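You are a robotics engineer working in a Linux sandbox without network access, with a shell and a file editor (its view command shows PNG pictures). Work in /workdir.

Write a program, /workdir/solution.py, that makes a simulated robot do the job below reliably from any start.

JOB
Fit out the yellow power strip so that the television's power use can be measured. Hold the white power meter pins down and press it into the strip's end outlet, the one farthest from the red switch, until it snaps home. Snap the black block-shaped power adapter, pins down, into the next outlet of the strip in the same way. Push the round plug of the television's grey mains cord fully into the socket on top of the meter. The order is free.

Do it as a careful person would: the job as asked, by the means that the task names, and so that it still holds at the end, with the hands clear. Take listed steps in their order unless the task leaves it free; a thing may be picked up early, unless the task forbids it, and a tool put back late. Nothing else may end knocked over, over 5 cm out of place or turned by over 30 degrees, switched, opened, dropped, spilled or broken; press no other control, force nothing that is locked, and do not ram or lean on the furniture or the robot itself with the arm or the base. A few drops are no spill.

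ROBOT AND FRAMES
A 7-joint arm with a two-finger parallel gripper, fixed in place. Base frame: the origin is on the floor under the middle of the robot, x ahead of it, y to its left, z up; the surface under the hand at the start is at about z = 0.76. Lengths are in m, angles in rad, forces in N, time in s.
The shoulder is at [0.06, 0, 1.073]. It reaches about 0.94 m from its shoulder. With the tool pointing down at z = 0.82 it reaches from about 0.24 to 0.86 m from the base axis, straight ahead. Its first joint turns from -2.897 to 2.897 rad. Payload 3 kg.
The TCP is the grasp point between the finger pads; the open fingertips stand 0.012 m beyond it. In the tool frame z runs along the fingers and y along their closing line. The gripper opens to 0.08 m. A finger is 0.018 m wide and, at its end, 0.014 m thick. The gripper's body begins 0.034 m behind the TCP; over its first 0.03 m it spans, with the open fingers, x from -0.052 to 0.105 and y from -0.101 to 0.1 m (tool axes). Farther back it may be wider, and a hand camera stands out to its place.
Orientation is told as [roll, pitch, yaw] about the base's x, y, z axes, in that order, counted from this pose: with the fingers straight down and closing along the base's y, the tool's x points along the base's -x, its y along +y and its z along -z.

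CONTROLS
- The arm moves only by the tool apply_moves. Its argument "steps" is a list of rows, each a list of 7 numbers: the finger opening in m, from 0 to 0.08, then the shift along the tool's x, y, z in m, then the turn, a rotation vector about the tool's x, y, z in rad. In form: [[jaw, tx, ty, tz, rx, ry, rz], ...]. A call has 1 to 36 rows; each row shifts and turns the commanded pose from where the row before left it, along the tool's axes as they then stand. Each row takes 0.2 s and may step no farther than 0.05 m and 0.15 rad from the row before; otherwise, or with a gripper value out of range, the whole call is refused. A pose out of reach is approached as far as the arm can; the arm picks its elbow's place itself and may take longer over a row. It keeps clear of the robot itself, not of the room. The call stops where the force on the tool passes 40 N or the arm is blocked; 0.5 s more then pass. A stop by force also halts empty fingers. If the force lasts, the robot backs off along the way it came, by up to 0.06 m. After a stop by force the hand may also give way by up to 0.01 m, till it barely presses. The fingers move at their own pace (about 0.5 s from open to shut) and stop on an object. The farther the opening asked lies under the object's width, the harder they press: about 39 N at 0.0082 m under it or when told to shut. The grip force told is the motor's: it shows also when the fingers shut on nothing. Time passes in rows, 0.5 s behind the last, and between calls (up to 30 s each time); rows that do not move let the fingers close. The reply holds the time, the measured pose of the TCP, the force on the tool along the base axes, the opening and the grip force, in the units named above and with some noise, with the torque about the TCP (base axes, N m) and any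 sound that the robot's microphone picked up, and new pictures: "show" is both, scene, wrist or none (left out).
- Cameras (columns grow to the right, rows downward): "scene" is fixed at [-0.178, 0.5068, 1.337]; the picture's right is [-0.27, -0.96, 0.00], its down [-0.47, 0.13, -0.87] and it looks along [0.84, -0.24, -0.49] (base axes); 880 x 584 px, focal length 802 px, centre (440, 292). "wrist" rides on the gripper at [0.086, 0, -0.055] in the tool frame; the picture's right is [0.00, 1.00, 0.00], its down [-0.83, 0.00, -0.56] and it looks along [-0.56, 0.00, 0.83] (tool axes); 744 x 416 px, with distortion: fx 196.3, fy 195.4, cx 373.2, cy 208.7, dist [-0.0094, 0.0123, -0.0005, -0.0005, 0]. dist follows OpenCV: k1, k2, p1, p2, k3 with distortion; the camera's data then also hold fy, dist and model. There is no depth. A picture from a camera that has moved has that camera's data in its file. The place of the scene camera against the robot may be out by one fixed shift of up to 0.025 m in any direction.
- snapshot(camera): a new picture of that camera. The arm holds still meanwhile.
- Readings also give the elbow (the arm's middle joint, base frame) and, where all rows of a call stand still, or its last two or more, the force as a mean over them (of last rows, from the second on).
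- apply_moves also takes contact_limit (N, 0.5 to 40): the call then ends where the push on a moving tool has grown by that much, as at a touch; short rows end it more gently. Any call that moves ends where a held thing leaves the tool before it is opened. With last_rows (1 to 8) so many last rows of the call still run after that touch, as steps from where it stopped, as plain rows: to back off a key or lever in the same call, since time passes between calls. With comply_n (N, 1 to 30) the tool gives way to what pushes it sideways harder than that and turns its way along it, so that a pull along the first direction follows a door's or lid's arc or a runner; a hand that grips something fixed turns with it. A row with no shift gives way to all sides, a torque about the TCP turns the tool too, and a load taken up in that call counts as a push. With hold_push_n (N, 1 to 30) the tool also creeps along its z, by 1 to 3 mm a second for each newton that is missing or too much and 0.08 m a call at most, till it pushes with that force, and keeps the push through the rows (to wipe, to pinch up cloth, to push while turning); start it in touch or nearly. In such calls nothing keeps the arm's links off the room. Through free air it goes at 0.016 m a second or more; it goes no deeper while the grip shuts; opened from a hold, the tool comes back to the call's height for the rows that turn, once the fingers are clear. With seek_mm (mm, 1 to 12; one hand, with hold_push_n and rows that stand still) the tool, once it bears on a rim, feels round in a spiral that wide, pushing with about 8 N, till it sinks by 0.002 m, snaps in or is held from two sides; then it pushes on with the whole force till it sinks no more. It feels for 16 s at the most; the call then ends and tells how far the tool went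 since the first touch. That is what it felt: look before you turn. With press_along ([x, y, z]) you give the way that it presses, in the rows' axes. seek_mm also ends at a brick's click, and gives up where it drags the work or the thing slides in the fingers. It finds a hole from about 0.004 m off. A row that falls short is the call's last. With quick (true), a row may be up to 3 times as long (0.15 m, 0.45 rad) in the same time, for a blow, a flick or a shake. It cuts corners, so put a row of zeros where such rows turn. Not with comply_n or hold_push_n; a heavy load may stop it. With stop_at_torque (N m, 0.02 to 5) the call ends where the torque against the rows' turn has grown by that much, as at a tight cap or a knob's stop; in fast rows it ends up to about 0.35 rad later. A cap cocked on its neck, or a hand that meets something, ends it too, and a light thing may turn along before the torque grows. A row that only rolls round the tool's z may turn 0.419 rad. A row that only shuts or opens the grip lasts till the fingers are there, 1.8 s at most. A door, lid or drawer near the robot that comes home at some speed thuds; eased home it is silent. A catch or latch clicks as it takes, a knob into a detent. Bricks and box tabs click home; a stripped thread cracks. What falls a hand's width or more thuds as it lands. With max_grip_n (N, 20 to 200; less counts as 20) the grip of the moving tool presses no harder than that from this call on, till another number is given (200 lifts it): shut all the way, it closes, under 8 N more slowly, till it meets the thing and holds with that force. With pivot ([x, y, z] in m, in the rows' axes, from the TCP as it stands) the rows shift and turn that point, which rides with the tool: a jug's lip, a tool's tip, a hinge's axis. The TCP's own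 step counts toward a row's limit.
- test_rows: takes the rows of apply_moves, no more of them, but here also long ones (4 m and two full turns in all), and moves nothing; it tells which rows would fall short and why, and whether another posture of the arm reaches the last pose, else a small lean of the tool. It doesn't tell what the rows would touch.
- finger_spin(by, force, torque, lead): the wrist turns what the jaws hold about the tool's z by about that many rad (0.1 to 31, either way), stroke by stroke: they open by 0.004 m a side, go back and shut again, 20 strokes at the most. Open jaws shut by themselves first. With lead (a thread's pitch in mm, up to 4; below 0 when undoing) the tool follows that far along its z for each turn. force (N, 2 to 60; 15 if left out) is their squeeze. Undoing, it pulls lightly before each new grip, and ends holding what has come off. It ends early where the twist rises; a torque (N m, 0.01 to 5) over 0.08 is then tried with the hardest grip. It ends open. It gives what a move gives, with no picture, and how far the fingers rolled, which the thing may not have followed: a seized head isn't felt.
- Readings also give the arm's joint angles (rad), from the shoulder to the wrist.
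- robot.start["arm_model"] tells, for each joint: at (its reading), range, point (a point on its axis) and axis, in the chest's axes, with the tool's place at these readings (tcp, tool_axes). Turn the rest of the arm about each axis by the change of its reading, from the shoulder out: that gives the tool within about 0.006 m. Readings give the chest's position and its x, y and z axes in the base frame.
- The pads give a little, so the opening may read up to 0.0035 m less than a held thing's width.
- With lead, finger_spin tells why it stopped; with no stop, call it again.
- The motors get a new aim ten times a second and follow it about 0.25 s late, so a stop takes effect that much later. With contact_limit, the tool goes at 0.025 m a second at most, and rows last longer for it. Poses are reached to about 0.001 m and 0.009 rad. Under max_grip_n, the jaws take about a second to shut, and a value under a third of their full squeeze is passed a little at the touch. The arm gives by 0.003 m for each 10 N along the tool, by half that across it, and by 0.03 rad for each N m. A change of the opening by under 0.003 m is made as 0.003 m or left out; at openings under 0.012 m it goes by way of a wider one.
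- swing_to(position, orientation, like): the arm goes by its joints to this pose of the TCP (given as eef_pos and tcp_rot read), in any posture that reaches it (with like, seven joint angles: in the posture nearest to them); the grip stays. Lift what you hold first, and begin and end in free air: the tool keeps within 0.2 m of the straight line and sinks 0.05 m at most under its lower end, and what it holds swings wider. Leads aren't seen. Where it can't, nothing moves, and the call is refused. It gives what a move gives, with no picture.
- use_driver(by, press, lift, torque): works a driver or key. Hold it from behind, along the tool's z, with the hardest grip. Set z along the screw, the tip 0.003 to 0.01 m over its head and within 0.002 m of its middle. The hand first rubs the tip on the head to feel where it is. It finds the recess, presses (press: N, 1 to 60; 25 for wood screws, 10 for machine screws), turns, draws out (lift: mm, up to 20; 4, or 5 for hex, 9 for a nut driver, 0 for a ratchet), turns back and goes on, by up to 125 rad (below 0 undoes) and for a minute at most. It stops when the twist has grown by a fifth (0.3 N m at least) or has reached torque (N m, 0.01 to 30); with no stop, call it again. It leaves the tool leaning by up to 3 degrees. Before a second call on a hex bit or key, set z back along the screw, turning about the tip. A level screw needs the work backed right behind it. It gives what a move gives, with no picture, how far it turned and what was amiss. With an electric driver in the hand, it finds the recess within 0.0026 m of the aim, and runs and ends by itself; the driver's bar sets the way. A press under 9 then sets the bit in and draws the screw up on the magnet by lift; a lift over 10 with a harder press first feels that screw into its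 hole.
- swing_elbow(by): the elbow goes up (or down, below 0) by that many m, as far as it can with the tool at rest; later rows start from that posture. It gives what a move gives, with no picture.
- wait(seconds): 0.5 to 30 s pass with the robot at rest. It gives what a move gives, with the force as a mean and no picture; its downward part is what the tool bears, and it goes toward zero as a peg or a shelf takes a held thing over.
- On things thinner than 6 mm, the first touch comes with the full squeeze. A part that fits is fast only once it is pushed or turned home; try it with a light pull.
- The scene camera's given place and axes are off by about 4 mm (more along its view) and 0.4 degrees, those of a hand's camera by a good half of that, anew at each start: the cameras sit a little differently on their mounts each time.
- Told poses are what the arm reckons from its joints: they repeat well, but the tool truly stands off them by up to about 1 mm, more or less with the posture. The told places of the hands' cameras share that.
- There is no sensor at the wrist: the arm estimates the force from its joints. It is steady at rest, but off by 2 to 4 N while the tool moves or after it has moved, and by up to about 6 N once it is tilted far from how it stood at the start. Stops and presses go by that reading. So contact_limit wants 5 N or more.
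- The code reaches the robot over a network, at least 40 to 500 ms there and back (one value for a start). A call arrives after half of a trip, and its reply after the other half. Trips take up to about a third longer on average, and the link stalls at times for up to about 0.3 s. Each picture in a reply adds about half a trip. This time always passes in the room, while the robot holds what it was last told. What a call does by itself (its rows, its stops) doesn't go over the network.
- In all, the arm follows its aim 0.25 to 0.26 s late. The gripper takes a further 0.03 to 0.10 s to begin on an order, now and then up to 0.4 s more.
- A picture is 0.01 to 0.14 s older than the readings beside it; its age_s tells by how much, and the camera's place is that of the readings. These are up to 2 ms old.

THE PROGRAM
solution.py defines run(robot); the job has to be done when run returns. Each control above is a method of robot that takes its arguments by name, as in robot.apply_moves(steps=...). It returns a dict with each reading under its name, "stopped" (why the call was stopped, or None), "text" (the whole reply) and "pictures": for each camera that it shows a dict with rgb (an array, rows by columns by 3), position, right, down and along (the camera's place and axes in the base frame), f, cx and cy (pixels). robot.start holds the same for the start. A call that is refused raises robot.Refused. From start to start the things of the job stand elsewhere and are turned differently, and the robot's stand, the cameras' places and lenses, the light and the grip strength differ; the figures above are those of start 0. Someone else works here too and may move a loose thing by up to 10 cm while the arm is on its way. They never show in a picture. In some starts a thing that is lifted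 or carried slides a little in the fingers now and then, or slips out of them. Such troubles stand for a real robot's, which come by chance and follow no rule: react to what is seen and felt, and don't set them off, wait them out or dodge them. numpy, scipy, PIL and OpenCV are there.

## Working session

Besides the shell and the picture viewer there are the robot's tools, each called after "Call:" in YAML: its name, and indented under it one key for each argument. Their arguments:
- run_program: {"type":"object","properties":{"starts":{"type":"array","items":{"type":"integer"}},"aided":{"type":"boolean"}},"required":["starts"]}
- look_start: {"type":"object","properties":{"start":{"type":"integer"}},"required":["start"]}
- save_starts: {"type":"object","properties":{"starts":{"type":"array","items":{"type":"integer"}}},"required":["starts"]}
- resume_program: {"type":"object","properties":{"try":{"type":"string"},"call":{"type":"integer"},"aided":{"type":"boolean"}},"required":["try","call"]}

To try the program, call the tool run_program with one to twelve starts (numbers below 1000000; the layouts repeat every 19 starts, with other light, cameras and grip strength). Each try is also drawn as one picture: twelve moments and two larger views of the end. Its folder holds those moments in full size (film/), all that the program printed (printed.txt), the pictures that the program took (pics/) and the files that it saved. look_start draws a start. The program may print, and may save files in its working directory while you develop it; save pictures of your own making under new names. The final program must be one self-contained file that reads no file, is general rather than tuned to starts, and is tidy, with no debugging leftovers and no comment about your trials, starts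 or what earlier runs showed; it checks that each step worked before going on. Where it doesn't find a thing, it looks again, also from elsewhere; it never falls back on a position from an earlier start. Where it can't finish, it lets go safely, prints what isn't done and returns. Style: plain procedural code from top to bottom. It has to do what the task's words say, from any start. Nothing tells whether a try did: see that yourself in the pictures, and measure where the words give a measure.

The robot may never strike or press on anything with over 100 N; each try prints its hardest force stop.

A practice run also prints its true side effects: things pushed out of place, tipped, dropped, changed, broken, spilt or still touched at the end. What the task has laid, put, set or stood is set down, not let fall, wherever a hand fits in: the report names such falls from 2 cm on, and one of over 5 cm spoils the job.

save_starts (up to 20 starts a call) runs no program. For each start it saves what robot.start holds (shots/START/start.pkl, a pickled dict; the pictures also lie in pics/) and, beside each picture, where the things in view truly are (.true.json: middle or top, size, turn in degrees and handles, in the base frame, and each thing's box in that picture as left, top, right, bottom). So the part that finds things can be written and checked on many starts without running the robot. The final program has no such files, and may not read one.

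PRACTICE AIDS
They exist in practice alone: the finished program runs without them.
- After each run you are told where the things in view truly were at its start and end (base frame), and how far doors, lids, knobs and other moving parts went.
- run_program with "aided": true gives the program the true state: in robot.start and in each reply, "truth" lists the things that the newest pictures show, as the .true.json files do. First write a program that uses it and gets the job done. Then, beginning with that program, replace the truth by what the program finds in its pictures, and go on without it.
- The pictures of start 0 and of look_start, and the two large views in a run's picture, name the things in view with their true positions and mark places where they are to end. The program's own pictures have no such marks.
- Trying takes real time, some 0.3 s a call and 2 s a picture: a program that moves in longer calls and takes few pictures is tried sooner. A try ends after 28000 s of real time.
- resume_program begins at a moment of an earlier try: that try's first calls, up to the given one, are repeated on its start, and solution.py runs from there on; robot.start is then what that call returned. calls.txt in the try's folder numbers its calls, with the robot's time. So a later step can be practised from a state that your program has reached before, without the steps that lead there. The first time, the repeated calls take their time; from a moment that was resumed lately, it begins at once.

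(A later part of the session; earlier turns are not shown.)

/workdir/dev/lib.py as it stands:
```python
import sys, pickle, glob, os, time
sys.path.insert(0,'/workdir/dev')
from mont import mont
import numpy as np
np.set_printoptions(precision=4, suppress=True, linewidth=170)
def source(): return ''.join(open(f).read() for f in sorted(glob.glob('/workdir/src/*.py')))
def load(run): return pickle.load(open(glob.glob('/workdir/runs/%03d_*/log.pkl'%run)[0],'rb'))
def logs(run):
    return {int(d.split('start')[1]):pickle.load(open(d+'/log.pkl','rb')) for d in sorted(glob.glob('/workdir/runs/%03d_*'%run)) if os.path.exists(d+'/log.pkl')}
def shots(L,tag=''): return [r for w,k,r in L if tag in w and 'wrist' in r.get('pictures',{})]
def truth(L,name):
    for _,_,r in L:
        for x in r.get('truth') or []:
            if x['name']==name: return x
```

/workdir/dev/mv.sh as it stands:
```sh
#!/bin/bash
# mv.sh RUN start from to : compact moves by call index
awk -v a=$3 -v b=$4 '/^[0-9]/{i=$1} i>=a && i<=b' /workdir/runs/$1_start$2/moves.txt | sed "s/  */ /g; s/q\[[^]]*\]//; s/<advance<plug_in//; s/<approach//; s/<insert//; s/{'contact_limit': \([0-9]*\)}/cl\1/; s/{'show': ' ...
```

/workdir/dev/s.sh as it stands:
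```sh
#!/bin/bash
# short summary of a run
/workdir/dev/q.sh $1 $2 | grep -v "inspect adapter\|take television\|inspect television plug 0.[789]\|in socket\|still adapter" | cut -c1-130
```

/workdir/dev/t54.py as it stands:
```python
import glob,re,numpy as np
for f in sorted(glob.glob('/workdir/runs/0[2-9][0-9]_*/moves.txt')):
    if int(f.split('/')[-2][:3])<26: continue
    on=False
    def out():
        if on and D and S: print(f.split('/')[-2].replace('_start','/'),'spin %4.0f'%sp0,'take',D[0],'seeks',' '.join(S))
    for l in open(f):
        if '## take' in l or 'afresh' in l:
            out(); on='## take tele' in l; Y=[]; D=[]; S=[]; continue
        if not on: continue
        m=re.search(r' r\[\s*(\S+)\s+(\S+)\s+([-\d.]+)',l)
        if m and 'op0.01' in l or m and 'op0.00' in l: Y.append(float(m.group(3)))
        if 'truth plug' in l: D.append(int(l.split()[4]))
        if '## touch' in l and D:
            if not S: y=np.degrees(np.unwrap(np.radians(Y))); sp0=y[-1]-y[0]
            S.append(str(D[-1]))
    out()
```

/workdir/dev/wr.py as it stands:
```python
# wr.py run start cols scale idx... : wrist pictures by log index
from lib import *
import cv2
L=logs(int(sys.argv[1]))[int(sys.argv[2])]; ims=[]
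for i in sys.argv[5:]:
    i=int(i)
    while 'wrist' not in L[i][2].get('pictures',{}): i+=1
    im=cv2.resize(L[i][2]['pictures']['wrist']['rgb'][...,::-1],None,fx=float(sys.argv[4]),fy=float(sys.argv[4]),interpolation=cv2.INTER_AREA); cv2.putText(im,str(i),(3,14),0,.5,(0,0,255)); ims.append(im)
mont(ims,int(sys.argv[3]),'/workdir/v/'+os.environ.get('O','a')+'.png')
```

Call:
run_program:
  starts: [1910,1911,1912,1913,1914,1915,1916,1917,1918]
  aided: true

```text
start 1910: the program ran to its end; ended at 591 s after 347 calls; force stops 0; side effects: none; picture: runs/048_start1910/film.png
truly, at the start (base frame, m): second board outlet middle [0.457, 0.535, 0.794], turned -33.0 degrees; right board outlet middle [0.565, 0.465, 0.794], turned -33.0 degrees; television plug middle [0.473, 0.344, 0.793], turned -152.0 degrees; meter outlet middle [0.396, 0.302, 0.82], turned -50.0 degrees; light pen plug middle [0.696, 0.133, 0.767], turned 45.0 degrees; power meter middle [0.378, 0.323, 0.782], turned -50.0 degrees; meter reset key middle [0.384, 0.346, 0.81], slid to -0.0 (shut 0.0, open 0.001); meter mode key middle [0.369, 0.364, 0.804], slid to -0.0 (shut 0.0, open 0.001)
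truly, at the end (base frame, m): television plug middle [0.569, 0.464, 0.857], turned -33.0 degrees; meter outlet middle [0.568, 0.463, 0.838], turned -33.0 degrees; meter reset key middle [0.543, 0.503, 0.84], slid to -0.0 (shut 0.0, open 0.001); meter mode key middle [0.522, 0.516, 0.84], slid to -0.0 (shut 0.0, open 0.001); power meter middle [0.537, 0.483, 0.809], turned -33.0 degrees; power adapter middle [0.456, 0.531, 0.811], turned -33.0 degrees; gamepad plug middle [0.72, 0.486, 0.791], turned -91.0 degrees; power board middle [0.444, 0.543, 0.777], turned -33.0 degrees; console power switch middle [0.827, 0.399, 0.832], slid to 0.012 (shut 0.0, open 0.012); gamepad cord middle [0.737, 0.56, 0.767]; console reset button middle [0.826, 0.367, 0.831], slid to -0.0 (shut 0.0, open 0.003); game cartridge middle [0.865, 0.439, 0.828], turned -91.0 degrees; sixteen-bit game console middle [0.855, 0.439, 0.794], turned -91.0 degrees; phono plug middle [0.683, 0.701, 0.765], turned -37.0 degrees; adapter cord middle [0.75, 0.667, 0.771]; phono plug middle [0.696, 0.715, 0.765], turned -27.0 degrees
truly, parts that move: meter reset key slides from 0 (shut) to 1 (open) mm: -0 at the start, -0 to -0 on the way, -0 at the end; meter mode key slides from 0 (shut) to 1 (open) mm: -0 at the start, -0 to -0 on the way, -0 at the end; console reset button slides from 0 (shut) to 3 (open) mm: -0 at the start, -0 to -0 on the way, -0 at the end; console power switch slides from 0 (shut) to 12 (open) mm: 12 at the start, 12 to 12 on the way, 12 at the end; television remote power key slides from 0 (shut) to 1 (open) mm: -0 at the start, -0 to -0 on the way, -0 at the end; television remote source key slides from 0 (shut) to 1 (open) mm: -0 at the start, -0 to -0 on the way, -0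 at the end; television remote one key slides from 0 (shut) to 1 (open) mm: -0 at the start, -0 to -0 on the way, -0 at the end; television remote two key slides from 0 (shut) to 1 (open) mm: -0 at the start, -0 to -0 on the way, -0 at the end

start 1911: the program ran to its end; ended at 508 s after 307 calls; force stops 0; side effects: none; picture: runs/048_start1911/film.png
truly, at the start (base frame, m): second board outlet middle [0.493, 0.57, 0.794], turned -33.0 degrees; right board outlet middle [0.6, 0.5, 0.794], turned -33.0 degrees; television plug middle [0.497, 0.233, 0.793], turned -105.0 degrees; meter outlet middle [0.427, 0.337, 0.82], turned -52.0 degrees; dust brush middle [-0.036, 0.742, 0.778], turned -31.0 degrees; power adapter middle [0.379, 0.506, 0.791], turned -45.0 degrees; meter mode key middle [0.402, 0.4, 0.804], slid to -0.0 (shut 0.0, open 0.001); power board switch middle [0.347, 0.664, 0.796], turned to 12.0 degrees (shut -12.0, open 12.0)
truly, at the end (base frame, m): television plug middle [0.604, 0.5, 0.857], turned -33.0 degrees; meter outlet middle [0.604, 0.499, 0.838], turned -33.0 degrees; meter reset key middle [0.578, 0.538, 0.84], slid to -0.0 (shut 0.0, open 0.001); meter mode key middle [0.558, 0.552, 0.84], slid to -0.0 (shut 0.0, open 0.001); power meter middle [0.573, 0.519, 0.809], turned -33.0 degrees; power adapter middle [0.492, 0.567, 0.811], turned -33.0 degrees; gamepad plug middle [0.756, 0.521, 0.791], turned -91.0 degrees; power board middle [0.479, 0.579, 0.777], turned -33.0 degrees; console power switch middle [0.862, 0.435, 0.832], slid to 0.012 (shut 0.0, open 0.012); gamepad cord middle [0.772, 0.595, 0.767]; game cartridge middle [0.901, 0.474, 0.828], turned -91.0 degrees; sixteen-bit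 game console middle [0.891, 0.474, 0.794], turned -91.0 degrees; phono plug middle [0.718, 0.736, 0.765], turned -37.0 degrees; adapter cord middle [0.784, 0.705, 0.771]; phono plug middle [0.731, 0.75, 0.765], turned -27.0 degrees; phono plug middle [0.849, 0.312, 0.765], turned 164.0 degrees
truly, parts that move: meter mode key slides from 0 (shut) to 1 (open) mm: -0 at the start, -0 to -0 on the way, -0 at the end; power board switch turns from -12 (shut) to 12 (open) degrees: 12 at the start, 12 to 12 on the way, 12 at the end; meter reset key slides from 0 (shut) to 1 (open) mm: -0 at the start, -0 to -0 on the way, -0 at the end; universal remote mute key slides from 0 (shut) to 1 (open) mm: -0 at the start, -0 to -0 on the way, -0 at the end; console power switch slides from 0 (shut) to 12 (open) mm: 12 at the start, 12 to 12 on the way, 12 at the end; console reset button slides from 0 (shut) to 3 (open) mm: -0 at the start, -0 to -0 on the way, -0 at the end; universal remote louder key slides from 0 (shut) to 1 (open) mm: -0 at the start, -0 to -0 on the way, -0 at the end; television remote power key slides from 0 (shut) to 1 (open) mm: -0 at the start, -0 to -0 on the way, -0 at the end

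start 1912: the program ran to its end; ended at 579 s after 300 calls; force stops 0; side effects: none; picture: runs/048_start1912/film.png
truly, at the start (base frame, m): second board outlet middle [0.493, 0.57, 0.794], turned -33.0 degrees; right board outlet middle [0.6, 0.5, 0.794], turned -33.0 degrees; television plug middle [0.507, 0.196, 0.793], turned 96.0 degrees; meter outlet middle [0.427, 0.336, 0.82], turned -52.0 degrees; power meter middle [0.409, 0.359, 0.782], turned -52.0 degrees; light pen plug middle [0.732, 0.168, 0.767], turned 45.0 degrees; meter reset key middle [0.416, 0.381, 0.81], slid to -0.0 (shut 0.0, open 0.001)
truly, at the end (base frame, m): television plug middle [0.597, 0.489, 0.857], turned -34.0 degrees; meter outlet middle [0.596, 0.488, 0.838], turned -34.0 degrees; meter reset key middle [0.571, 0.529, 0.84], slid to -0.0 (shut 0.0, open 0.001); meter mode key middle [0.552, 0.542, 0.84], slid to -0.0 (shut 0.0, open 0.001); power meter middle [0.566, 0.509, 0.809], turned -34.0 degrees; power adapter middle [0.486, 0.56, 0.81], turned -35.0 degrees; gamepad plug middle [0.756, 0.521, 0.791], turned -91.0 degrees; power board middle [0.474, 0.573, 0.777], turned -35.0 degrees; console power switch middle [0.862, 0.434, 0.832], slid to 0.012 (shut 0.0, open 0.012); gamepad cord middle [0.772, 0.595, 0.767]; console reset button middle [0.862, 0.402, 0.831], slid to -0.0 (shut 0.0, open 0.003); game cartridge middle [0.901, 0.474, 0.828], turned -91.0 degrees; sixteen-bit game console middle [0.891, 0.474, 0.794], turned -91.0 degrees; phono plug middle [0.719, 0.736, 0.765], turned -37.0 degrees; adapter cord middle [0.785, 0.701, 0.77]; phono plug middle [0.731, 0.75, 0.765], turned -27.0 degrees
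truly, parts that move: meter reset key slides from 0 (shut) to 1 (open) mm: -0 at the start, -0 to -0 on the way, -0 at the end; console reset button slides from 0 (shut) to 3 (open) mm: -0 at the start, -0 to -0 on the way, -0 at the end; meter mode key slides from 0 (shut) to 1 (open) mm: -0 at the start, -0 to -0 on the way, -0 at the end; console power switch slides from 0 (shut) to 12 (open) mm: 12 at the start, 12 to 12 on the way, 12 at the end; television remote power key slides from 0 (shut) to 1 (open) mm: -0 at the start, -0 to -0 on the way, -0 at the end; television remote one key slides from 0 (shut) to 1 (open) mm: -0 at the start, -0 to -0 on the way, -0 at the end; television remote source key slides from 0 (shut) to 1 (open) mm: -0 at the start, -0 to -0 on the way, -0 at the end; power board switch turns from -12 (shut) to 12 (open) degrees: 12 at the start, 12 to 12 on the way, 12 at the end

start 1913: the program ran to its end; ended at 1181 s after 620 calls; force stops 0; side effects: none; picture: runs/048_start1913/film.png
truly, at the start (base frame, m): second board outlet middle [0.493, 0.57, 0.794], turned -33.0 degrees; right board outlet middle [0.6, 0.5, 0.794], turned -33.0 degrees; television plug middle [0.533, 0.294, 0.786], turned 165.0 degrees; meter outlet middle [0.427, 0.337, 0.82], turned -52.0 degrees; meter mode key middle [0.402, 0.4, 0.804], slid to -0.0 (shut 0.0, open 0.001); meter reset key middle [0.416, 0.382, 0.81], slid to -0.0 (shut 0.0, open 0.001); power adapter middle [0.379, 0.506, 0.791], turned -45.0 degrees; power meter middle [0.409, 0.359, 0.782], turned -52.0 degrees; power board switch middle [0.347, 0.664, 0.796], turned to 12.0 degrees (shut -12.0, open 12.0); power board middle [0.478, 0.579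, 0.777], turned -33.0 degrees
truly, at the end (base frame, m): television plug middle [0.603, 0.5, 0.857], turned -32.0 degrees; meter outlet middle [0.602, 0.499, 0.838], turned -32.0 degrees; meter reset key middle [0.576, 0.538, 0.84], slid to -0.0 (shut 0.0, open 0.001); meter mode key middle [0.556, 0.551, 0.84], slid to -0.0 (shut 0.0, open 0.001); power meter middle [0.571, 0.518, 0.809], turned -32.0 degrees; power adapter middle [0.491, 0.567, 0.81], turned -33.0 degrees; power board middle [0.478, 0.579, 0.777], turned -33.0 degrees; gamepad plug middle [0.756, 0.521, 0.791], turned -91.0 degrees; gamepad cord middle [0.772, 0.595, 0.767]; console power switch middle [0.862, 0.435, 0.832], slid to 0.012 (shut 0.0, open 0.012); console reset button middle [0.862, 0.403, 0.831], slid to -0.0 (shut 0.0, open 0.003); phono plug middle [0.718, 0.736, 0.765], turned -37.0 degrees; game cartridge middle [0.901, 0.474, 0.828], turned -91.0 degrees; adapter cord middle [0.785, 0.702, 0.77]; sixteen-bit game console middle [0.891, 0.474, 0.794], turned -91.0 degrees; power board switch middle [0.347, 0.664, 0.796], turned to 12.0 degrees (shut -12.0, open 12.0)
truly, parts that move: meter mode key slides from 0 (shut) to 1 (open) mm: -0 at the start, -0 to -0 on the way, -0 at the end; meter reset key slides from 0 (shut) to 1 (open) mm: -0 at the start, -0 to -0 on the way, -0 at the end; power board switch turns from -12 (shut) to 12 (open) degrees: 12 at the start, 12 to 12 on the way, 12 at the end; universal remote louder key slides from 0 (shut) to 1 (open) mm: -0 at the start, -0 to -0 on the way, -0 at the end; universal remote mute key slides from 0 (shut) to 1 (open) mm: -0 at the start, -0 to -0 on the way, -0 at the end; console power switch slides from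 0 (shut) to 12 (open) mm: 12 at the start, 12 to 12 on the way, 12 at the end; console reset button slides from 0 (shut) to 3 (open) mm: -0 at the start, -0 to -0 on the way, -0 at the end; television remote power key slides from 0 (shut) to 1 (open) mm: -0 at the start, -0 to -0 on the way, -0 at the end
CRASH s(steps=rows, **options)
                  ~~~~~~~~~~~~~~~~~~~~~~~^^^^^^^^^^^^^^^^^^^^^^^
  File "solution.py", line 1573, in call
    if len(s.log)>globals().get('_CAP',620): raise SystemError('dev cap')
                                             ^^^^^^^^^^^^^^^^^^^^^^^^^^^^
SystemError: dev cap

start 1914: the program ran to its end; ended at 606 s after 355 calls; force stops 0; side effects: none; picture: runs/048_start1914/film.png
truly, at the start (base frame, m): second board outlet middle [0.528, 0.605, 0.794], turned -33.0 degrees; right board outlet middle [0.635, 0.536, 0.794], turned -33.0 degrees; television plug middle [0.675, 0.225, 0.793], turned 122.0 degrees; meter outlet middle [0.462, 0.372, 0.82], turned -52.0 degrees; dust brush middle [0.0, 0.778, 0.778], turned -31.0 degrees; power adapter middle [0.414, 0.542, 0.791], turned -45.0 degrees; power board switch middle [0.383, 0.699, 0.796], turned to 12.0 degrees (shut -12.0, open 12.0); meter mode key middle [0.437, 0.435, 0.804], slid to -0.0 (shut 0.0, open 0.001); meter reset key middle [0.451, 0.417, 0.81], slid to -0.0 (shut 0.0, open 0.001)
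truly, at the end (base frame, m): television plug middle [0.638, 0.535, 0.857], turned -33.0 degrees; meter outlet middle [0.638, 0.535, 0.838], turned -33.0 degrees; meter reset key middle [0.613, 0.575, 0.84], slid to -0.0 (shut 0.0, open 0.001); meter mode key middle [0.593, 0.588, 0.84], slid to -0.0 (shut 0.0, open 0.001); power meter middle [0.608, 0.555, 0.809], turned -33.0 degrees; power adapter middle [0.526, 0.603, 0.811], turned -33.0 degrees; power board middle [0.514, 0.615, 0.777], turned -33.0 degrees; gamepad plug middle [0.791, 0.557, 0.791], turned -91.0 degrees; console power switch middle [0.897, 0.47, 0.832], slid to 0.012 (shut 0.0, open 0.012); gamepad cord middle [0.808, 0.63, 0.767]; game cartridge middle [0.936, 0.509, 0.828], turned -91.0 degrees; power board switch middle [0.383, 0.699, 0.796], turned to 12.0 degrees (shut -12.0, open 12.0); sixteen-bit game console middle [0.926, 0.509, 0.794], turned -91.0 degrees; phono plug middle [0.754, 0.771, 0.765], turned -37.0 degrees; adapter cord middle [0.82, 0.737, 0.771]; phono plug middle [0.766, 0.786, 0.765], turned -27.0 degrees
truly, parts that move: power board switch turns from -12 (shut) to 12 (open) degrees: 12 at the start, 12 to 12 on the way, 12 at the end; meter mode key slides from 0 (shut) to 1 (open) mm: -0 at the start, -0 to -0 on the way, -0 at the end; meter reset key slides from 0 (shut) to 1 (open) mm: -0 at the start, -0 to -0 on the way, -0 at the end; universal remote mute key slides from 0 (shut) to 1 (open) mm: -0 at the start, -0 to -0 on the way, -0 at the end; console power switch slides from 0 (shut) to 12 (open) mm: 12 at the start, 12 to 12 on the way, 12 at the end; console reset button slides from 0 (shut) to 3 (open) mm: -0 at the start, -0 to -0 on the way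, -0 at the end; television remote power key slides from 0 (shut) to 1 (open) mm: -0 at the start, -0 to -0 on the way, -0 at the end; television remote one key slides from 0 (shut) to 1 (open) mm: -0 at the start, -0 to -0 on the way, -0 at the end

start 1915: the program ran to its end; ended at 524 s after 313 calls; force stops 0; side effects: none; picture: runs/048_start1915/film.png
truly, at the start (base frame, m): second board outlet middle [0.493, 0.499, 0.794], turned -33.0 degrees; right board outlet middle [0.6, 0.43, 0.794], turned -33.0 degrees; television plug middle [0.456, 0.128, 0.793], turned 58.0 degrees; meter outlet middle [0.427, 0.266, 0.82], turned -52.0 degrees; meter reset key middle [0.416, 0.311, 0.81], slid to -0.0 (shut 0.0, open 0.001); meter mode key middle [0.402, 0.329, 0.804], slid to -0.0 (shut 0.0, open 0.001); power meter middle [0.409, 0.288, 0.782], turned -52.0 degrees; power adapter middle [0.379, 0.436, 0.791], turned -45.0 degrees; power board middle [0.479, 0.509, 0.777], turned -33.0 degrees
truly, at the end (base frame, m): television plug middle [0.602, 0.428, 0.857], turned -34.0 degrees; meter outlet middle [0.601, 0.427, 0.838], turned -34.0 degrees; meter reset key middle [0.576, 0.467, 0.84], slid to -0.0 (shut 0.0, open 0.001); meter mode key middle [0.557, 0.48, 0.84], slid to -0.0 (shut 0.0, open 0.001); power meter middle [0.571, 0.447, 0.809], turned -34.0 degrees; power adapter middle [0.49, 0.496, 0.811], turned -33.0 degrees; gamepad plug middle [0.756, 0.451, 0.791], turned -91.0 degrees; power board middle [0.478, 0.508, 0.777], turned -33.0 degrees; console power switch middle [0.862, 0.364, 0.832], slid to 0.012 (shut 0.0, open 0.012); gamepad cord middle [0.772, 0.524, 0.767]; console reset button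 middle [0.862, 0.332, 0.831], slid to -0.0 (shut 0.0, open 0.003); game cartridge middle [0.901, 0.403, 0.828], turned -91.0 degrees; sixteen-bit game console middle [0.891, 0.403, 0.794], turned -91.0 degrees; phono plug middle [0.718, 0.665, 0.765], turned -37.0 degrees; adapter cord middle [0.785, 0.632, 0.771]; power board switch middle [0.347, 0.593, 0.796], turned to 12.0 degrees (shut -12.0, open 12.0)
truly, parts that move: meter reset key slides from 0 (shut) to 1 (open) mm: -0 at the start, -0 to -0 on the way, -0 at the end; meter mode key slides from 0 (shut) to 1 (open) mm: -0 at the start, -0 to -0 on the way, -0 at the end; power board switch turns from -12 (shut) to 12 (open) degrees: 12 at the start, 12 to 12 on the way, 12 at the end; console power switch slides from 0 (shut) to 12 (open) mm: 12 at the start, 12 to 12 on the way, 12 at the end; console reset button slides from 0 (shut) to 3 (open) mm: -0 at the start, -0 to -0 on the way, -0 at the end; universal remote mute key slides from 0 (shut) to 1 (open) mm: -0 at the start, -0 to -0 on the way, -0 at the end; television remote power key slides from 0 (shut) to 1 (open) mm: -0 at the start, -0 to -0 on the way, -0 at the end; television remote one key slides from 0 (shut) to 1 (open) mm: -0 at the start, -0 to -0 on the way, -0 at the end

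start 1916: the program ran to its end; ended at 1184 s after 620 calls; force stops 0; side effects: none; picture: runs/048_start1916/film.png
truly, at the start (base frame, m): second board outlet middle [0.493, 0.499, 0.794], turned -33.0 degrees; right board outlet middle [0.6, 0.429, 0.794], turned -33.0 degrees; television plug middle [0.508, 0.326, 0.793], turned -162.0 degrees; meter outlet middle [0.436, 0.272, 0.82], turned -49.0 degrees
truly, at the end (base frame, m): television plug middle [0.602, 0.426, 0.857], turned -33.0 degrees; meter outlet middle [0.602, 0.426, 0.838], turned -33.0 degrees; meter reset key middle [0.576, 0.465, 0.84], slid to -0.0 (shut 0.0, open 0.001); meter mode key middle [0.556, 0.478, 0.84], slid to -0.0 (shut 0.0, open 0.001); power meter middle [0.571, 0.445, 0.809], turned -33.0 degrees; power adapter middle [0.491, 0.495, 0.81], turned -33.0 degrees; gamepad plug middle [0.756, 0.45, 0.791], turned -91.0 degrees; power board middle [0.478, 0.507, 0.777], turned -33.0 degrees; gamepad cord middle [0.772, 0.524, 0.767]; phono plug middle [0.719, 0.665, 0.765], turned -37.0 degrees; adapter cord middle [0.785, 0.631, 0.771]; sixteen-bit game console middle [0.891, 0.403, 0.794], turned -91.0 degrees; power board switch middle [0.348, 0.593, 0.796], turned to 12.0 degrees (shut -12.0, open 12.0); phono plug middle [0.731, 0.679, 0.765], turned -27.0 degrees; phono plug middle [0.849, 0.241, 0.765], turned 164.0 degrees; universal remote louder key middle [0.753, 0.723, 0.779], slid to -0.0 (shut 0.0, open 0.001)
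truly, parts that move: television remote power key slides from 0 (shut) to 1 (open) mm: -0 at the start, -0 to -0 on the way, -0 at the end; meter reset key slides from 0 (shut) to 1 (open) mm: -0 at the start, -0 to -0 on the way, -0 at the end; television remote source key slides from 0 (shut) to 1 (open) mm: -0 at the start, -0 to -0 on the way, -0 at the end; meter mode key slides from 0 (shut) to 1 (open) mm: -0 at the start, -0 to -0 on the way, -0 at the end; console reset button slides from 0 (shut) to 3 (open) mm: -0 at the start, -0 to -0 on the way, -0 at the end; console power switch slides from 0 (shut) to 12 (open) mm: 12 at the start, 12 to 12 on the way, 12 at the end; television remote one key slides from 0 (shut) to 1 (open) mm: -0 at the start, -0 to -0 on the way, -0 at the end; television remote two key slides from 0 (shut) to 1 (open) mm: -0 at the start, -0 to -0 on the way, -0 at the end
CRASH s(steps=rows, **options)
                  ~~~~~~~~~~~~~~~~~~~~~~~^^^^^^^^^^^^^^^^^^^^^^^
  File "solution.py", line 1573, in call
    if len(s.log)>globals().get('_CAP',620): raise SystemError('dev cap')
                                             ^^^^^^^^^^^^^^^^^^^^^^^^^^^^
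SystemError: dev cap

start 1917: the program ran to its end; ended at 493 s after 279 calls; force stops 0; side effects: none; picture: runs/048_start1917/film.png
truly, at the start (base frame, m): second board outlet middle [0.493, 0.499, 0.794], turned -33.0 degrees; right board outlet middle [0.6, 0.429, 0.794], turned -33.0 degrees; television plug middle [0.508, 0.087, 0.789], turned -91.0 degrees; meter outlet middle [0.427, 0.266, 0.82], turned -52.0 degrees; meter reset key middle [0.416, 0.311, 0.81], slid to -0.0 (shut 0.0, open 0.001); power meter middle [0.409, 0.288, 0.782], turned -52.0 degrees; meter mode key middle [0.402, 0.329, 0.804], slid to -0.0 (shut 0.0, open 0.001); light pen plug middle [0.732, 0.097, 0.767], turned 45.0 degrees; power adapter middle [0.379, 0.436, 0.791], turned -45.0 degrees
truly, at the end (base frame, m): television plug middle [0.602, 0.427, 0.858], turned -35.0 degrees; meter outlet middle [0.601, 0.426, 0.838], turned -35.0 degrees; meter reset key middle [0.577, 0.466, 0.84], slid to -0.0 (shut 0.0, open 0.001); meter mode key middle [0.557, 0.48, 0.84], slid to -0.0 (shut 0.0, open 0.001); power meter middle [0.571, 0.446, 0.809], turned -35.0 degrees; power adapter middle [0.49, 0.495, 0.811], turned -33.0 degrees; gamepad plug middle [0.756, 0.45, 0.791], turned -91.0 degrees; power board middle [0.478, 0.507, 0.777], turned -33.0 degrees; console power switch middle [0.862, 0.364, 0.832], slid to 0.012 (shut 0.0, open 0.012); gamepad cord middle [0.772, 0.524, 0.767]; console reset button middle [0.862, 0.332, 0.831], slid to -0.0 (shut 0.0, open 0.003); game cartridge middle [0.901, 0.403, 0.828], turned -91.0 degrees; sixteen-bit game console middle [0.891, 0.403, 0.794], turned -91.0 degrees; phono plug middle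 [0.719, 0.665, 0.765], turned -37.0 degrees; adapter cord middle [0.785, 0.631, 0.771]; power board switch middle [0.347, 0.592, 0.796], turned to 12.0 degrees (shut -12.0, open 12.0)
truly, parts that move: meter reset key slides from 0 (shut) to 1 (open) mm: -0 at the start, -0 to -0 on the way, -0 at the end; meter mode key slides from 0 (shut) to 1 (open) mm: -0 at the start, -0 to -0 on the way, -0 at the end; power board switch turns from -12 (shut) to 12 (open) degrees: 12 at the start, 12 to 12 on the way, 12 at the end; universal remote mute key slides from 0 (shut) to 1 (open) mm: -0 at the start, -0 to -0 on the way, -0 at the end; console power switch slides from 0 (shut) to 12 (open) mm: 12 at the start, 12 to 12 on the way, 12 at the end; console reset button slides from 0 (shut) to 3 (open) mm: -0 at the start, -0 to -0 on the way, -0 at the end; television remote power key slides from 0 (shut) to 1 (open) mm: -0 at the start, -0 to -0 on the way, -0 at the end; television remote one key slides from 0 (shut) to 1 (open) mm: -0 at the start, -0 to -0 on the way, -0 at the end

start 1918: the program ran to its end; ended at 611 s after 373 calls; force stops 0; side effects: none; picture: runs/048_start1918/film.png
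truly, at the start (base frame, m): second board outlet middle [0.493, 0.641, 0.794], turned -33.0 degrees; right board outlet middle [0.6, 0.571, 0.794], turned -33.0 degrees; television plug middle [0.548, 0.289, 0.793], turned 141.0 degrees; meter outlet middle [0.427, 0.407, 0.82], turned -52.0 degrees; meter reset key middle [0.416, 0.452, 0.81], slid to -0.0 (shut 0.0, open 0.001); meter mode key middle [0.402, 0.47, 0.804], slid to -0.0 (shut 0.0, open 0.001); power meter middle [0.409, 0.429, 0.782], turned -52.0 degrees; power adapter middle [0.379, 0.577, 0.791], turned -45.0 degrees
truly, at the end (base frame, m): television plug middle [0.599, 0.563, 0.857], turned -34.0 degrees; meter outlet middle [0.599, 0.562, 0.838], turned -35.0 degrees; meter reset key middle [0.575, 0.603, 0.84], slid to -0.0 (shut 0.0, open 0.001); meter mode key middle [0.555, 0.616, 0.84], slid to -0.0 (shut 0.0, open 0.001); power meter middle [0.569, 0.583, 0.809], turned -35.0 degrees; power adapter middle [0.489, 0.634, 0.81], turned -34.0 degrees; gamepad plug middle [0.756, 0.592, 0.791], turned -91.0 degrees; power board middle [0.477, 0.646, 0.777], turned -34.0 degrees; console power switch middle [0.862, 0.505, 0.832], slid to 0.012 (shut 0.0, open 0.012); gamepad cord middle [0.772, 0.665, 0.767]; console reset button middle [0.862, 0.473, 0.831], slid to -0.0 (shut 0.0, open 0.003); phono plug middle [0.699, 0.777, 0.766], turned -41.0 degrees; game cartridge middle [0.901, 0.544, 0.828], turned -91.0 degrees; adapter cord middle [0.768, 0.764, 0.771]; sixteen-bit game console middle [0.891, 0.544, 0.794], turned -91.0 degrees; power board switch middle [0.348, 0.733, 0.796], turned to 12.0 degrees (shut -12.0, open 12.0)
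truly, parts that move: meter reset key slides from 0 (shut) to 1 (open) mm: -0 at the start, -0 to -0 on the way, -0 at the end; meter mode key slides from 0 (shut) to 1 (open) mm: -0 at the start, -0 to -0 on the way, -0 at the end; power board switch turns from -12 (shut) to 12 (open) degrees: 12 at the start, 12 to 12 on the way, 12 at the end; universal remote mute key slides from 0 (shut) to 1 (open) mm: -0 at the start, -0 to -0 on the way, -0 at the end; console power switch slides from 0 (shut) to 12 (open) mm: 12 at the start, 12 to 12 on the way, 12 at the end; console reset button slides from 0 (shut) to 3 (open) mm: -0 at the start, -0 to -0 on the way, -0 at the end; universal remote louder key slides from 0 (shut) to 1 (open) mm: -0 at the start, -0 to -0 on the way, -0 at the end; television remote power key slides from 0 (shut) to 1 (open) mm: -0 at the start, -0 to -0 on the way, -0 at the end
```

```bash
cd /workdir/dev; ./s.sh 048 | grep -v "^[0-9]* twist 2" | head -150; python3 t54.py | grep "^048"
```

```text
=== 048_start1910
125 take power meter yaw 130.0 lean 15 theta 0 crowd 2
129 Starting afresh: the hand met something on its way to the power meter.
169 take power meter yaw 130.0 lean 15 theta 0 crowd 3
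288 twist 7 0.73 3.82 0.88 yaw -151 dyaw -2
=== 048_start1911
50 held 0.98 [-4.3 -0.6 -13.3 0.1 -0.3 -0.5]
246 twist 7 0.69 3.34 0.75 yaw -105 dyaw -0
263 held 0.38 [0. -0. 0. -0.5 0.7 0.1]
265 held 0.31 [0. 0. 0.1 -0.2 0.4 0.2]
267 held 0.45 [-0. 0. 0.1 -0.5 -0.6 0.2]
=== 048_start1912
182 STRIP (array([0.593, 0.488]), np.float64(-34.9))
243 twist 7 0.67 3.34 0.82 yaw 102 dyaw 6
=== 048_start1913
222 held 0.88 [0. -0. -6.5 0.5 16. -0.7]
223 transport<approach<insert<adva stopped in row 4: the held thing left the tool; the commande
223 Starting afresh: the television plug is not between the fingers.
306 seek failed dyaw -7 tilt 2/1
320 seek failed dyaw -12 tilt 1/0
333 seek failed dyaw -15 tilt 1/1
347 seek failed dyaw -33 tilt 0/0
363 seek failed dyaw -11 tilt 1/0
375 seek failed dyaw -44 tilt 1/1
389 seek failed dyaw -13 tilt 2/1
402 seek failed dyaw -65 tilt 1/1
416 seek failed dyaw -11 tilt 1/0
423 Starting afresh: the pins of the television plug do not find the slots.
535 seek failed dyaw 1 tilt 1/0
549 seek failed dyaw -1 tilt 1/1
562 seek failed dyaw 6 tilt 1/1
576 seek failed dyaw -12 tilt 1/0
590 seek failed dyaw 8 tilt 1/1
620 Traceback (most recent call last):
620 File "solution.py", line 1609, in run
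620 try: _run(L)
620 ~~~~^^^
620 File "solution.py", line 1559, in run
620 plug_in(thing)
620 ~~~~~~~^^^^^^^
620 File "solution.py", line 1545, in plug_in
620 advance(thing)
620 ~~~~~~~^^^^^^^
620 File "solution.py", line 1537, in advance
620 let_go()
620 ~~~~~~^^
620 File "solution.py", line 1112, in let_go
620 elif not rise_freely():
620 ~~~~~~~~~~~^^
620 File "solution.py", line 1096, in rise_freely
620 move(over(hand(), 0.022), within=0.01)
620 ~~~~^^^^^^^^^^^^^^^^^^^^^^^^^^^^^^^^^^
620 File "solution.py", line 270, in move
620 if not send([step_between(a, b) for a, b in zip(way, way[1:])], **options):
620 ~~~~^^^^^^^^^^^^^^^^^^^^^^^^^^^^^^^^^^^^^^^^^^^^^^^^^^^^^^^^^^^^^^^
620 File "solution.py", line 249, in send
620 state.reply = state.robot.apply_moves(steps=rows, **options)
620 ~~~~~~~~~~~~~~~~~~~~~~~^^^^^^^^^^^^^^^^^^^^^^^
620 File "solution.py", line 1573, in call
620 if len(s.log)>globals().get('_CAP',620): raise SystemError('dev cap')
620 ^^^^^^^^^^^^^^^^^^^^^^^^^^^^
620 SystemError: dev cap
=== 048_start1914
252 twist 7 0.71 3.4 0.74 yaw 122 dyaw -0
261 held 0.93 [-0. 0. -9.7 -0.9 -4.3 0.3]
279 seek failed dyaw -10 tilt 1/1
291 seek failed dyaw -11 tilt 1/0
306 seek failed dyaw -5 tilt 2/1
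=== 048_start1915
197 inspect television plug 0.39 [0.968 0.097 0.784] 120 -0.002
254 twist 7 0.7 3.5 0.73 yaw 60 dyaw 2
=== 048_start1916
74 press 32 4.2 [0.9, -0.4, -3.8]
77 press 35 snap 0.6 [0.6, -0.8, -0.9]
133 turn over -33 15 -> 14 [0.361 0.344 0.76 ] lean 14
133 take power meter yaw 131.0 lean 15 theta 0 crowd 0
141 held 0.97 [1.7 -0.3 -14.9 0. -0.2 1.1]
184 take power meter yaw 131.0 lean 15 theta 0 crowd 0
309 twist 7 0.72 3.65 1.25 yaw -161 dyaw 1
321 transport<approach<insert<adva stopped in row 9: the held thing left the tool; the commande
321 Starting afresh: the television plug is not between the fingers.
484 press 32 1.5 [3.0, 0.9, 2.0]
487 press 35 1.4 [3.9, 0.4, 1.8]
489 held 0.35 [-0. 0. -0.1 -0.4 -3.3 -0.1]
490 rock 0 0 False [-3.1, -5.1, 24.2]
491 rock 4 0 False [-5.7, -1.1, 26.4]
492 rock 4 60 False [-4.8, -4.2, 25.6]
493 rock 4 120 False [-1.2, -6.5, 25.2]
494 rock 4 180 False [2.4, -5.7, 24.9]
495 rock 4 240 False [2.1, -0.4, 24.8]
496 rock 4 300 False [-1.3, 1.2, 27.7]
497 rock 7 0 False [-8.6, -2.3, 25.6]
498 rock 7 60 False [-7.2, -3.4, 27.2]
499 rock 7 120 False [-0.2, -6.3, 24.1]
500 rock 7 180 False [5.6, -5.7, 27.0]
501 rock 7 240 False [6.1, 0.7, 25.4]
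502 rock 7 300 False [0.2, 3.4, 27.2]
503 rock 0 0 False [-0.2, 0.0, 21.0]
580 press 32 1.1 [-4.3, -3.6, 25.9]
589 press 35 1.1 [3.9, 2.9, 0.4]
592 rock 0 0 False [-4.4, -3.6, 25.3]
593 rock 4 0 False [-6.4, 0.2, 25.0]
594 rock 4 60 False [-5.8, -3.4, 26.3]
595 rock 4 120 False [-1.7, -6.4, 24.7]
596 rock 4 180 False [3.1, -1.9, 25.1]
597 rock 4 240 False [4.9, 0.1, 24.9]
598 rock 4 300 False [-0.2, 2.5, 28.9]
599 rock 7 0 False [-6.6, 3.0, 25.7]
600 rock 7 60 False [-5.6, -3.8, 25.7]
601 rock 7 120 False [-1.4, -5.0, 25.2]
602 rock 7 180 False [6.7, -3.1, 26.2]
603 rock 7 240 False [4.6, 1.8, 24.0]
604 rock 7 300 False [-1.3, 2.5, 24.8]
605 rock 0 0 False [0.2, -2.0, 26.3]
620 Traceback (most recent call last):
620 File "solution.py", line 1609, in run
620 try: _run(L)
620 ~~~~^^^
620 File "solution.py", line 1559, in run
620 plug_in(thing)
620 ~~~~~~~^^^^^^^
620 File "solution.py", line 1545, in plug_in
620 advance(thing)
620 ~~~~~~~^^^^^^^
620 File "solution.py", line 1537, in advance
620 let_go()
620 ~~~~~~^^
620 File "solution.py", line 1112, in let_go
620 elif not rise_freely():
620 ~~~~~~~~~~~^^
620 File "solution.py", line 1097, in rise_freely
620 rest(2)
620 ~~~~^^^
620 File "solution.py", line 258, in rest
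620 return send(np.zeros((rows, 6)), **options)
620 File "solution.py", line 249, in send
620 state.reply = state.robot.apply_moves(steps=rows, **options)
620 ~~~~~~~~~~~~~~~~~~~~~~~^^^^^^^^^^^^^^^^^^^^^^^
620 File "solution.py", line 1573, in call
620 if len(s.log)>globals().get('_CAP',620): raise SystemError('dev cap')
620 ^^^^^^^^^^^^^^^^^^^^^^^^^^^^
620 SystemError: dev cap
=== 048_start1917
239 press 32 2.6 [-2.2, -0.3, 7.5]
244 press 35 2.6 [3.4, 2.6, 5.6]
247 rock 0 0 False [-1.0, -1.7, 24.8]
248 rock 4 0 True [-6.4, -1.2, 21.9]
=== 048_start1918
54 held 0.73 [7.9 0.3 -34.9 0.8 -60.4 -0.3]
54 Starting afresh: the adapter has swung in the fingers.
048/1910 spin  115 take -1 seeks 2
048/1911 spin   72 take 0 seeks 0
048/1912 spin -137 take 6 seeks 0
048/1913 spin -198 take 1 seeks -7 -12 -15 -33 -11 -44 -13 -65 -11
048/1913 spin -202 take 1 seeks 1 -1 6 -12 8 -36
048/1914 spin -157 take -10 seeks -10 -11 -5 -23
048/1915 spin  -96 take 2 seeks 4
048/1916 spin -252 take 5 seeks 4
048/1917 spin   63 take 3 seeks 6
048/1918 spin  187 take -1 seeks -2
```

```bash
cd /workdir/dev; W=200 ./mv.sh 048 1916 455 505 | grep -v "bear\|rock"; grep -n -i "snap\|click\|thud" ../runs/048_start1916/moves.txt | cut -c1-60,150-300 | grep -v "##"
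```

```text
455 travel<look<inspect_strip<inspect_strip<inspect<find  n0 p[0.5483, 0.4573, 1.0109] r[ -0.1 -0.1 -40.4] F[-0.6, 1.7, -0.5] op0.0795  
456 move<travel<look<inspect_strip<inspect_strip  n2 p[0.5488, 0.4574, 0.9555] r[ 0.1 -0.1 -39.9] F[1.4, 0.5, 0.5] op0.0795  
457 look<inspect_strip<inspect_strip<inspect  n1 p[0.5487, 0.4575, 0.9551] r[ 0. -0.1 -39.9] F[1.2, 0.9, -0.9] op0.0795  
458 move<travel<look<look_round<inspect  n2 p[0.5485, 0.4573, 1.0098] r[ 0. -0.1 -39.9] F[0.2, 1.4, -0.4] op0.0795  
459 travel<look<look_round<inspect<find<advance  n0 p[0.6014, 0.4251, 1.0107] r[ 0. 0. -164.7] F[0.1, -0.2, -0.5] op0.0795  
460 move<travel<look<look_round<inspect  n1 p[0.6017, 0.4252, 0.9754] r[ 0. 0. -164.8] F[0.1, 0.4, -0.8] op0.0795  
461 look<look_round<inspect<find  n1 p[0.6016, 0.4252, 0.9755] r[ 0. 0. -164.8] F[0.2, 0.4, -0.6] op0.0795  
462 move<travel<look<look_round<inspect  n1 p[0.6014, 0.4251, 1.0095] r[ 0. 0. -164.8] F[-0.3, 2.9, -2.3] op0.0795  
463 travel<look<look_round<inspect<find<advance  n0 p[0.6013, 0.4254, 1.0105] r[-0.1 -0.2 75.5] F[2.0, -0.7, -1.2] op0.0795  
464 move<travel<look<look_round<inspect  n1 p[0.6012, 0.4247, 0.9752] r[ 0.1 0.3 75. ] F[0.8, 2.4, -0.6] op0.0795  
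465 look<look_round<inspect<find  n1 p[0.6012, 0.4247, 0.9754] r[ 0.1 0.3 75. ] F[0.9, 2.5, -0.4] op0.0795  
466 move<travel<look<look_round<inspect  n1 p[0.6011, 0.4245, 1.01] r[ 0.1 0.3 75. ] F[1.3, 0.4, -1.3] op0.0795  
467 travel<look<look_round<inspect<find<advance  n0 p[0.6018, 0.4247, 1.0107] r[ 0. 0.1 -44.7] F[1.4, 0.5, -2.4] op0.0795  
468 move<travel<look<look_round<inspect  n1 p[0.6011, 0.426, 0.9761] r[ 0.1 0. -44.6] F[1.1, 0.4, -0.6] op0.0795  
469 look<look_round<inspect<find  n1 p[0.601, 0.4257, 0.9756] r[ 0.1 0.1 -44.6] F[0.3, 1.2, -1.3] op0.0795  
 ## in socket television plug 0.35
 ## depth [ 5.5 -0.5 8.6 -3.9 -4.9 -0.9]
 ## depth [ 5.5 -0.5 8.6 -3.9 -4.9 -0.9]
470 move<travel<look<look_wide<advance  n1 p[0.6008, 0.4254, 1.0092] r[ 0.1 0.1 -44.6] F[0.2, 0.8, -2.1] op0.0795  
471 travel<look<look_wide  n0 p[0.5258, 0.4019, 1.011] r[ 0.1 -0.1 17.4] F[0.6, 1.2, -1.4] op0.0795  
472 look<look_wide  n1 p[0.5259, 0.4021, 1.0107] r[ 0. 0. 17.3] F[1.2, 1.6, -2.1] op0.0795  
473 travel<look<look_wide  n0 p[0.6593, 0.3657, 1.0101] r[ 0.1 0. 129. ] F[0.2, -0.6, -1.8] op0.0795  
474 look<look_wide  n1 p[0.6592, 0.3659, 1.0104] r[ 0.1 0. 128.9] F[0.0, -0.3, -1.8] op0.0795  
475 travel<look<look_wide  n0 p[0.6541, 0.4835, 1.0106] r[ -0.1 -0.1 -128.5] F[0.0, 0.0, -1.1] op0.0795  
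476 look<look_wide  n1 p[0.654, 0.4835, 1.0106] r[ -0.1 -0.1 -128.6] F[0.3, -0.1, -1.4] op0.0795  
 ## take television plug yaw -34.0 lean 0 theta 0 crowd 0
477 travel<take  n0 p[0.5986, 0.4245, 1.0101] r[ 0.1 0.1 -33.8] F[1.4, 1.4, -1.0] op0.0795  
478 move<travel<take  n2 p[0.5988, 0.4252, 0.9606] r[ 0.1 0.1 -33.2] F[0.4, 1.0, -0.2] op0.0347  
479 look<take  n1 p[0.5988, 0.4251, 0.9608] r[ 0.1 0.1 -33.2] F[0.3, 1.2, -0.7] op0.0347  
 ## unmoved 0.52 [-5. 2. -1. 21. -7. 0.]
480 move<take cl10 n2 p[0.5993, 0.4246, 0.89] r[ -0.2 -0.3 -33.6] F[1.0, 0.7, -0.5] op0.0347  
481 look<take  n1 p[0.5992, 0.4245, 0.8899] r[ -0.2 -0.3 -33.6] F[0.7, 0.4, -0.4] op0.0347  
 ## unmoved 0.43 [-4. 2. -4. 9. 20. 9.]
482 set_jaw<take  n4 p[0.5993, 0.4245, 0.8899] r[ -0.2 -0.3 -33.6] F[2.4, 2.1, -1.9] op0.0098  
483 lower<press_home cl32 n13 p[0.6002, 0.4247, 0.8828] r[ 0.3 -0.5 -33.6] F[-0.8, -0.9, 2.5] op0.0109  stopped in row 13: the force on the tool changed by as much as was asked; the commanded pose now
484 press_home  n2 p[0.6002, 0.4247, 0.8828] r[ 0.1 -0.2 -33.6] F[3.0, 0.9, 2.0] op0.0106  
 ## press 32 1.5 [3.0, 0.9, 2.0]
486 lower<press_home cl32 n11 p[0.6003, 0.4249, 0.8827] r[ 0.1 -0.2 -33.6] F[0.6, -0.4, 2.0] op0.0109  stopped in row 10: the force on the tool changed by as much as was asked; the commanded pose now 
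487 press_home  n2 p[0.6001, 0.4248, 0.8827] r[ 0.2 -0.3 -33.7] F[3.9, 0.4, 1.8] op0.0109  
 ## press 35 1.4 [3.9, 0.4, 1.8]
489 look<press_home  n1 p[0.6, 0.4248, 0.8827] r[ 0.2 -0.3 -33.7] F[3.7, 0.4, 1.8] op0.0109  
 ## held 0.35 [-0. 0. -0.1 -0.4 -3.3 -0.1]
 ## truth plug: dyaw -1 tilt 0/0 d [-0. 1. 1.]
 ## depth [ 0.7 0.8 1.4 0.2 -0.3 -0.2]
99:76 lower<press_home<insert<advance<plug_in {'contact_limi q[ 0.8   0.68  0.06  1.77 -0.06  0.69 -0.1 ] stopped in row 11: the force on the tool changed by as much as was asked; the commanded pose now lies on 
275:211 lower<press_home<insert<advance<plug_in {'contact_li0.0599 q[ 0.5   0.76  0.2   1.65 -0.24  0.75 -1.75] stopped in row 10: the force on the tool changed by as much as was asked; the commanded pose now li
533:406 lower<press_home<insert<advance<plug_in {'contact_lip0.0109 q[ 0.63  0.61  0.09  1.74 -0.55  0.74  1.67]  snap
```

```bash
cd /workdir/dev; python3 wr.py 48 1916 3 0.6 321 360 470 489 517 519 521 575 591
```

```text
(no output)
```

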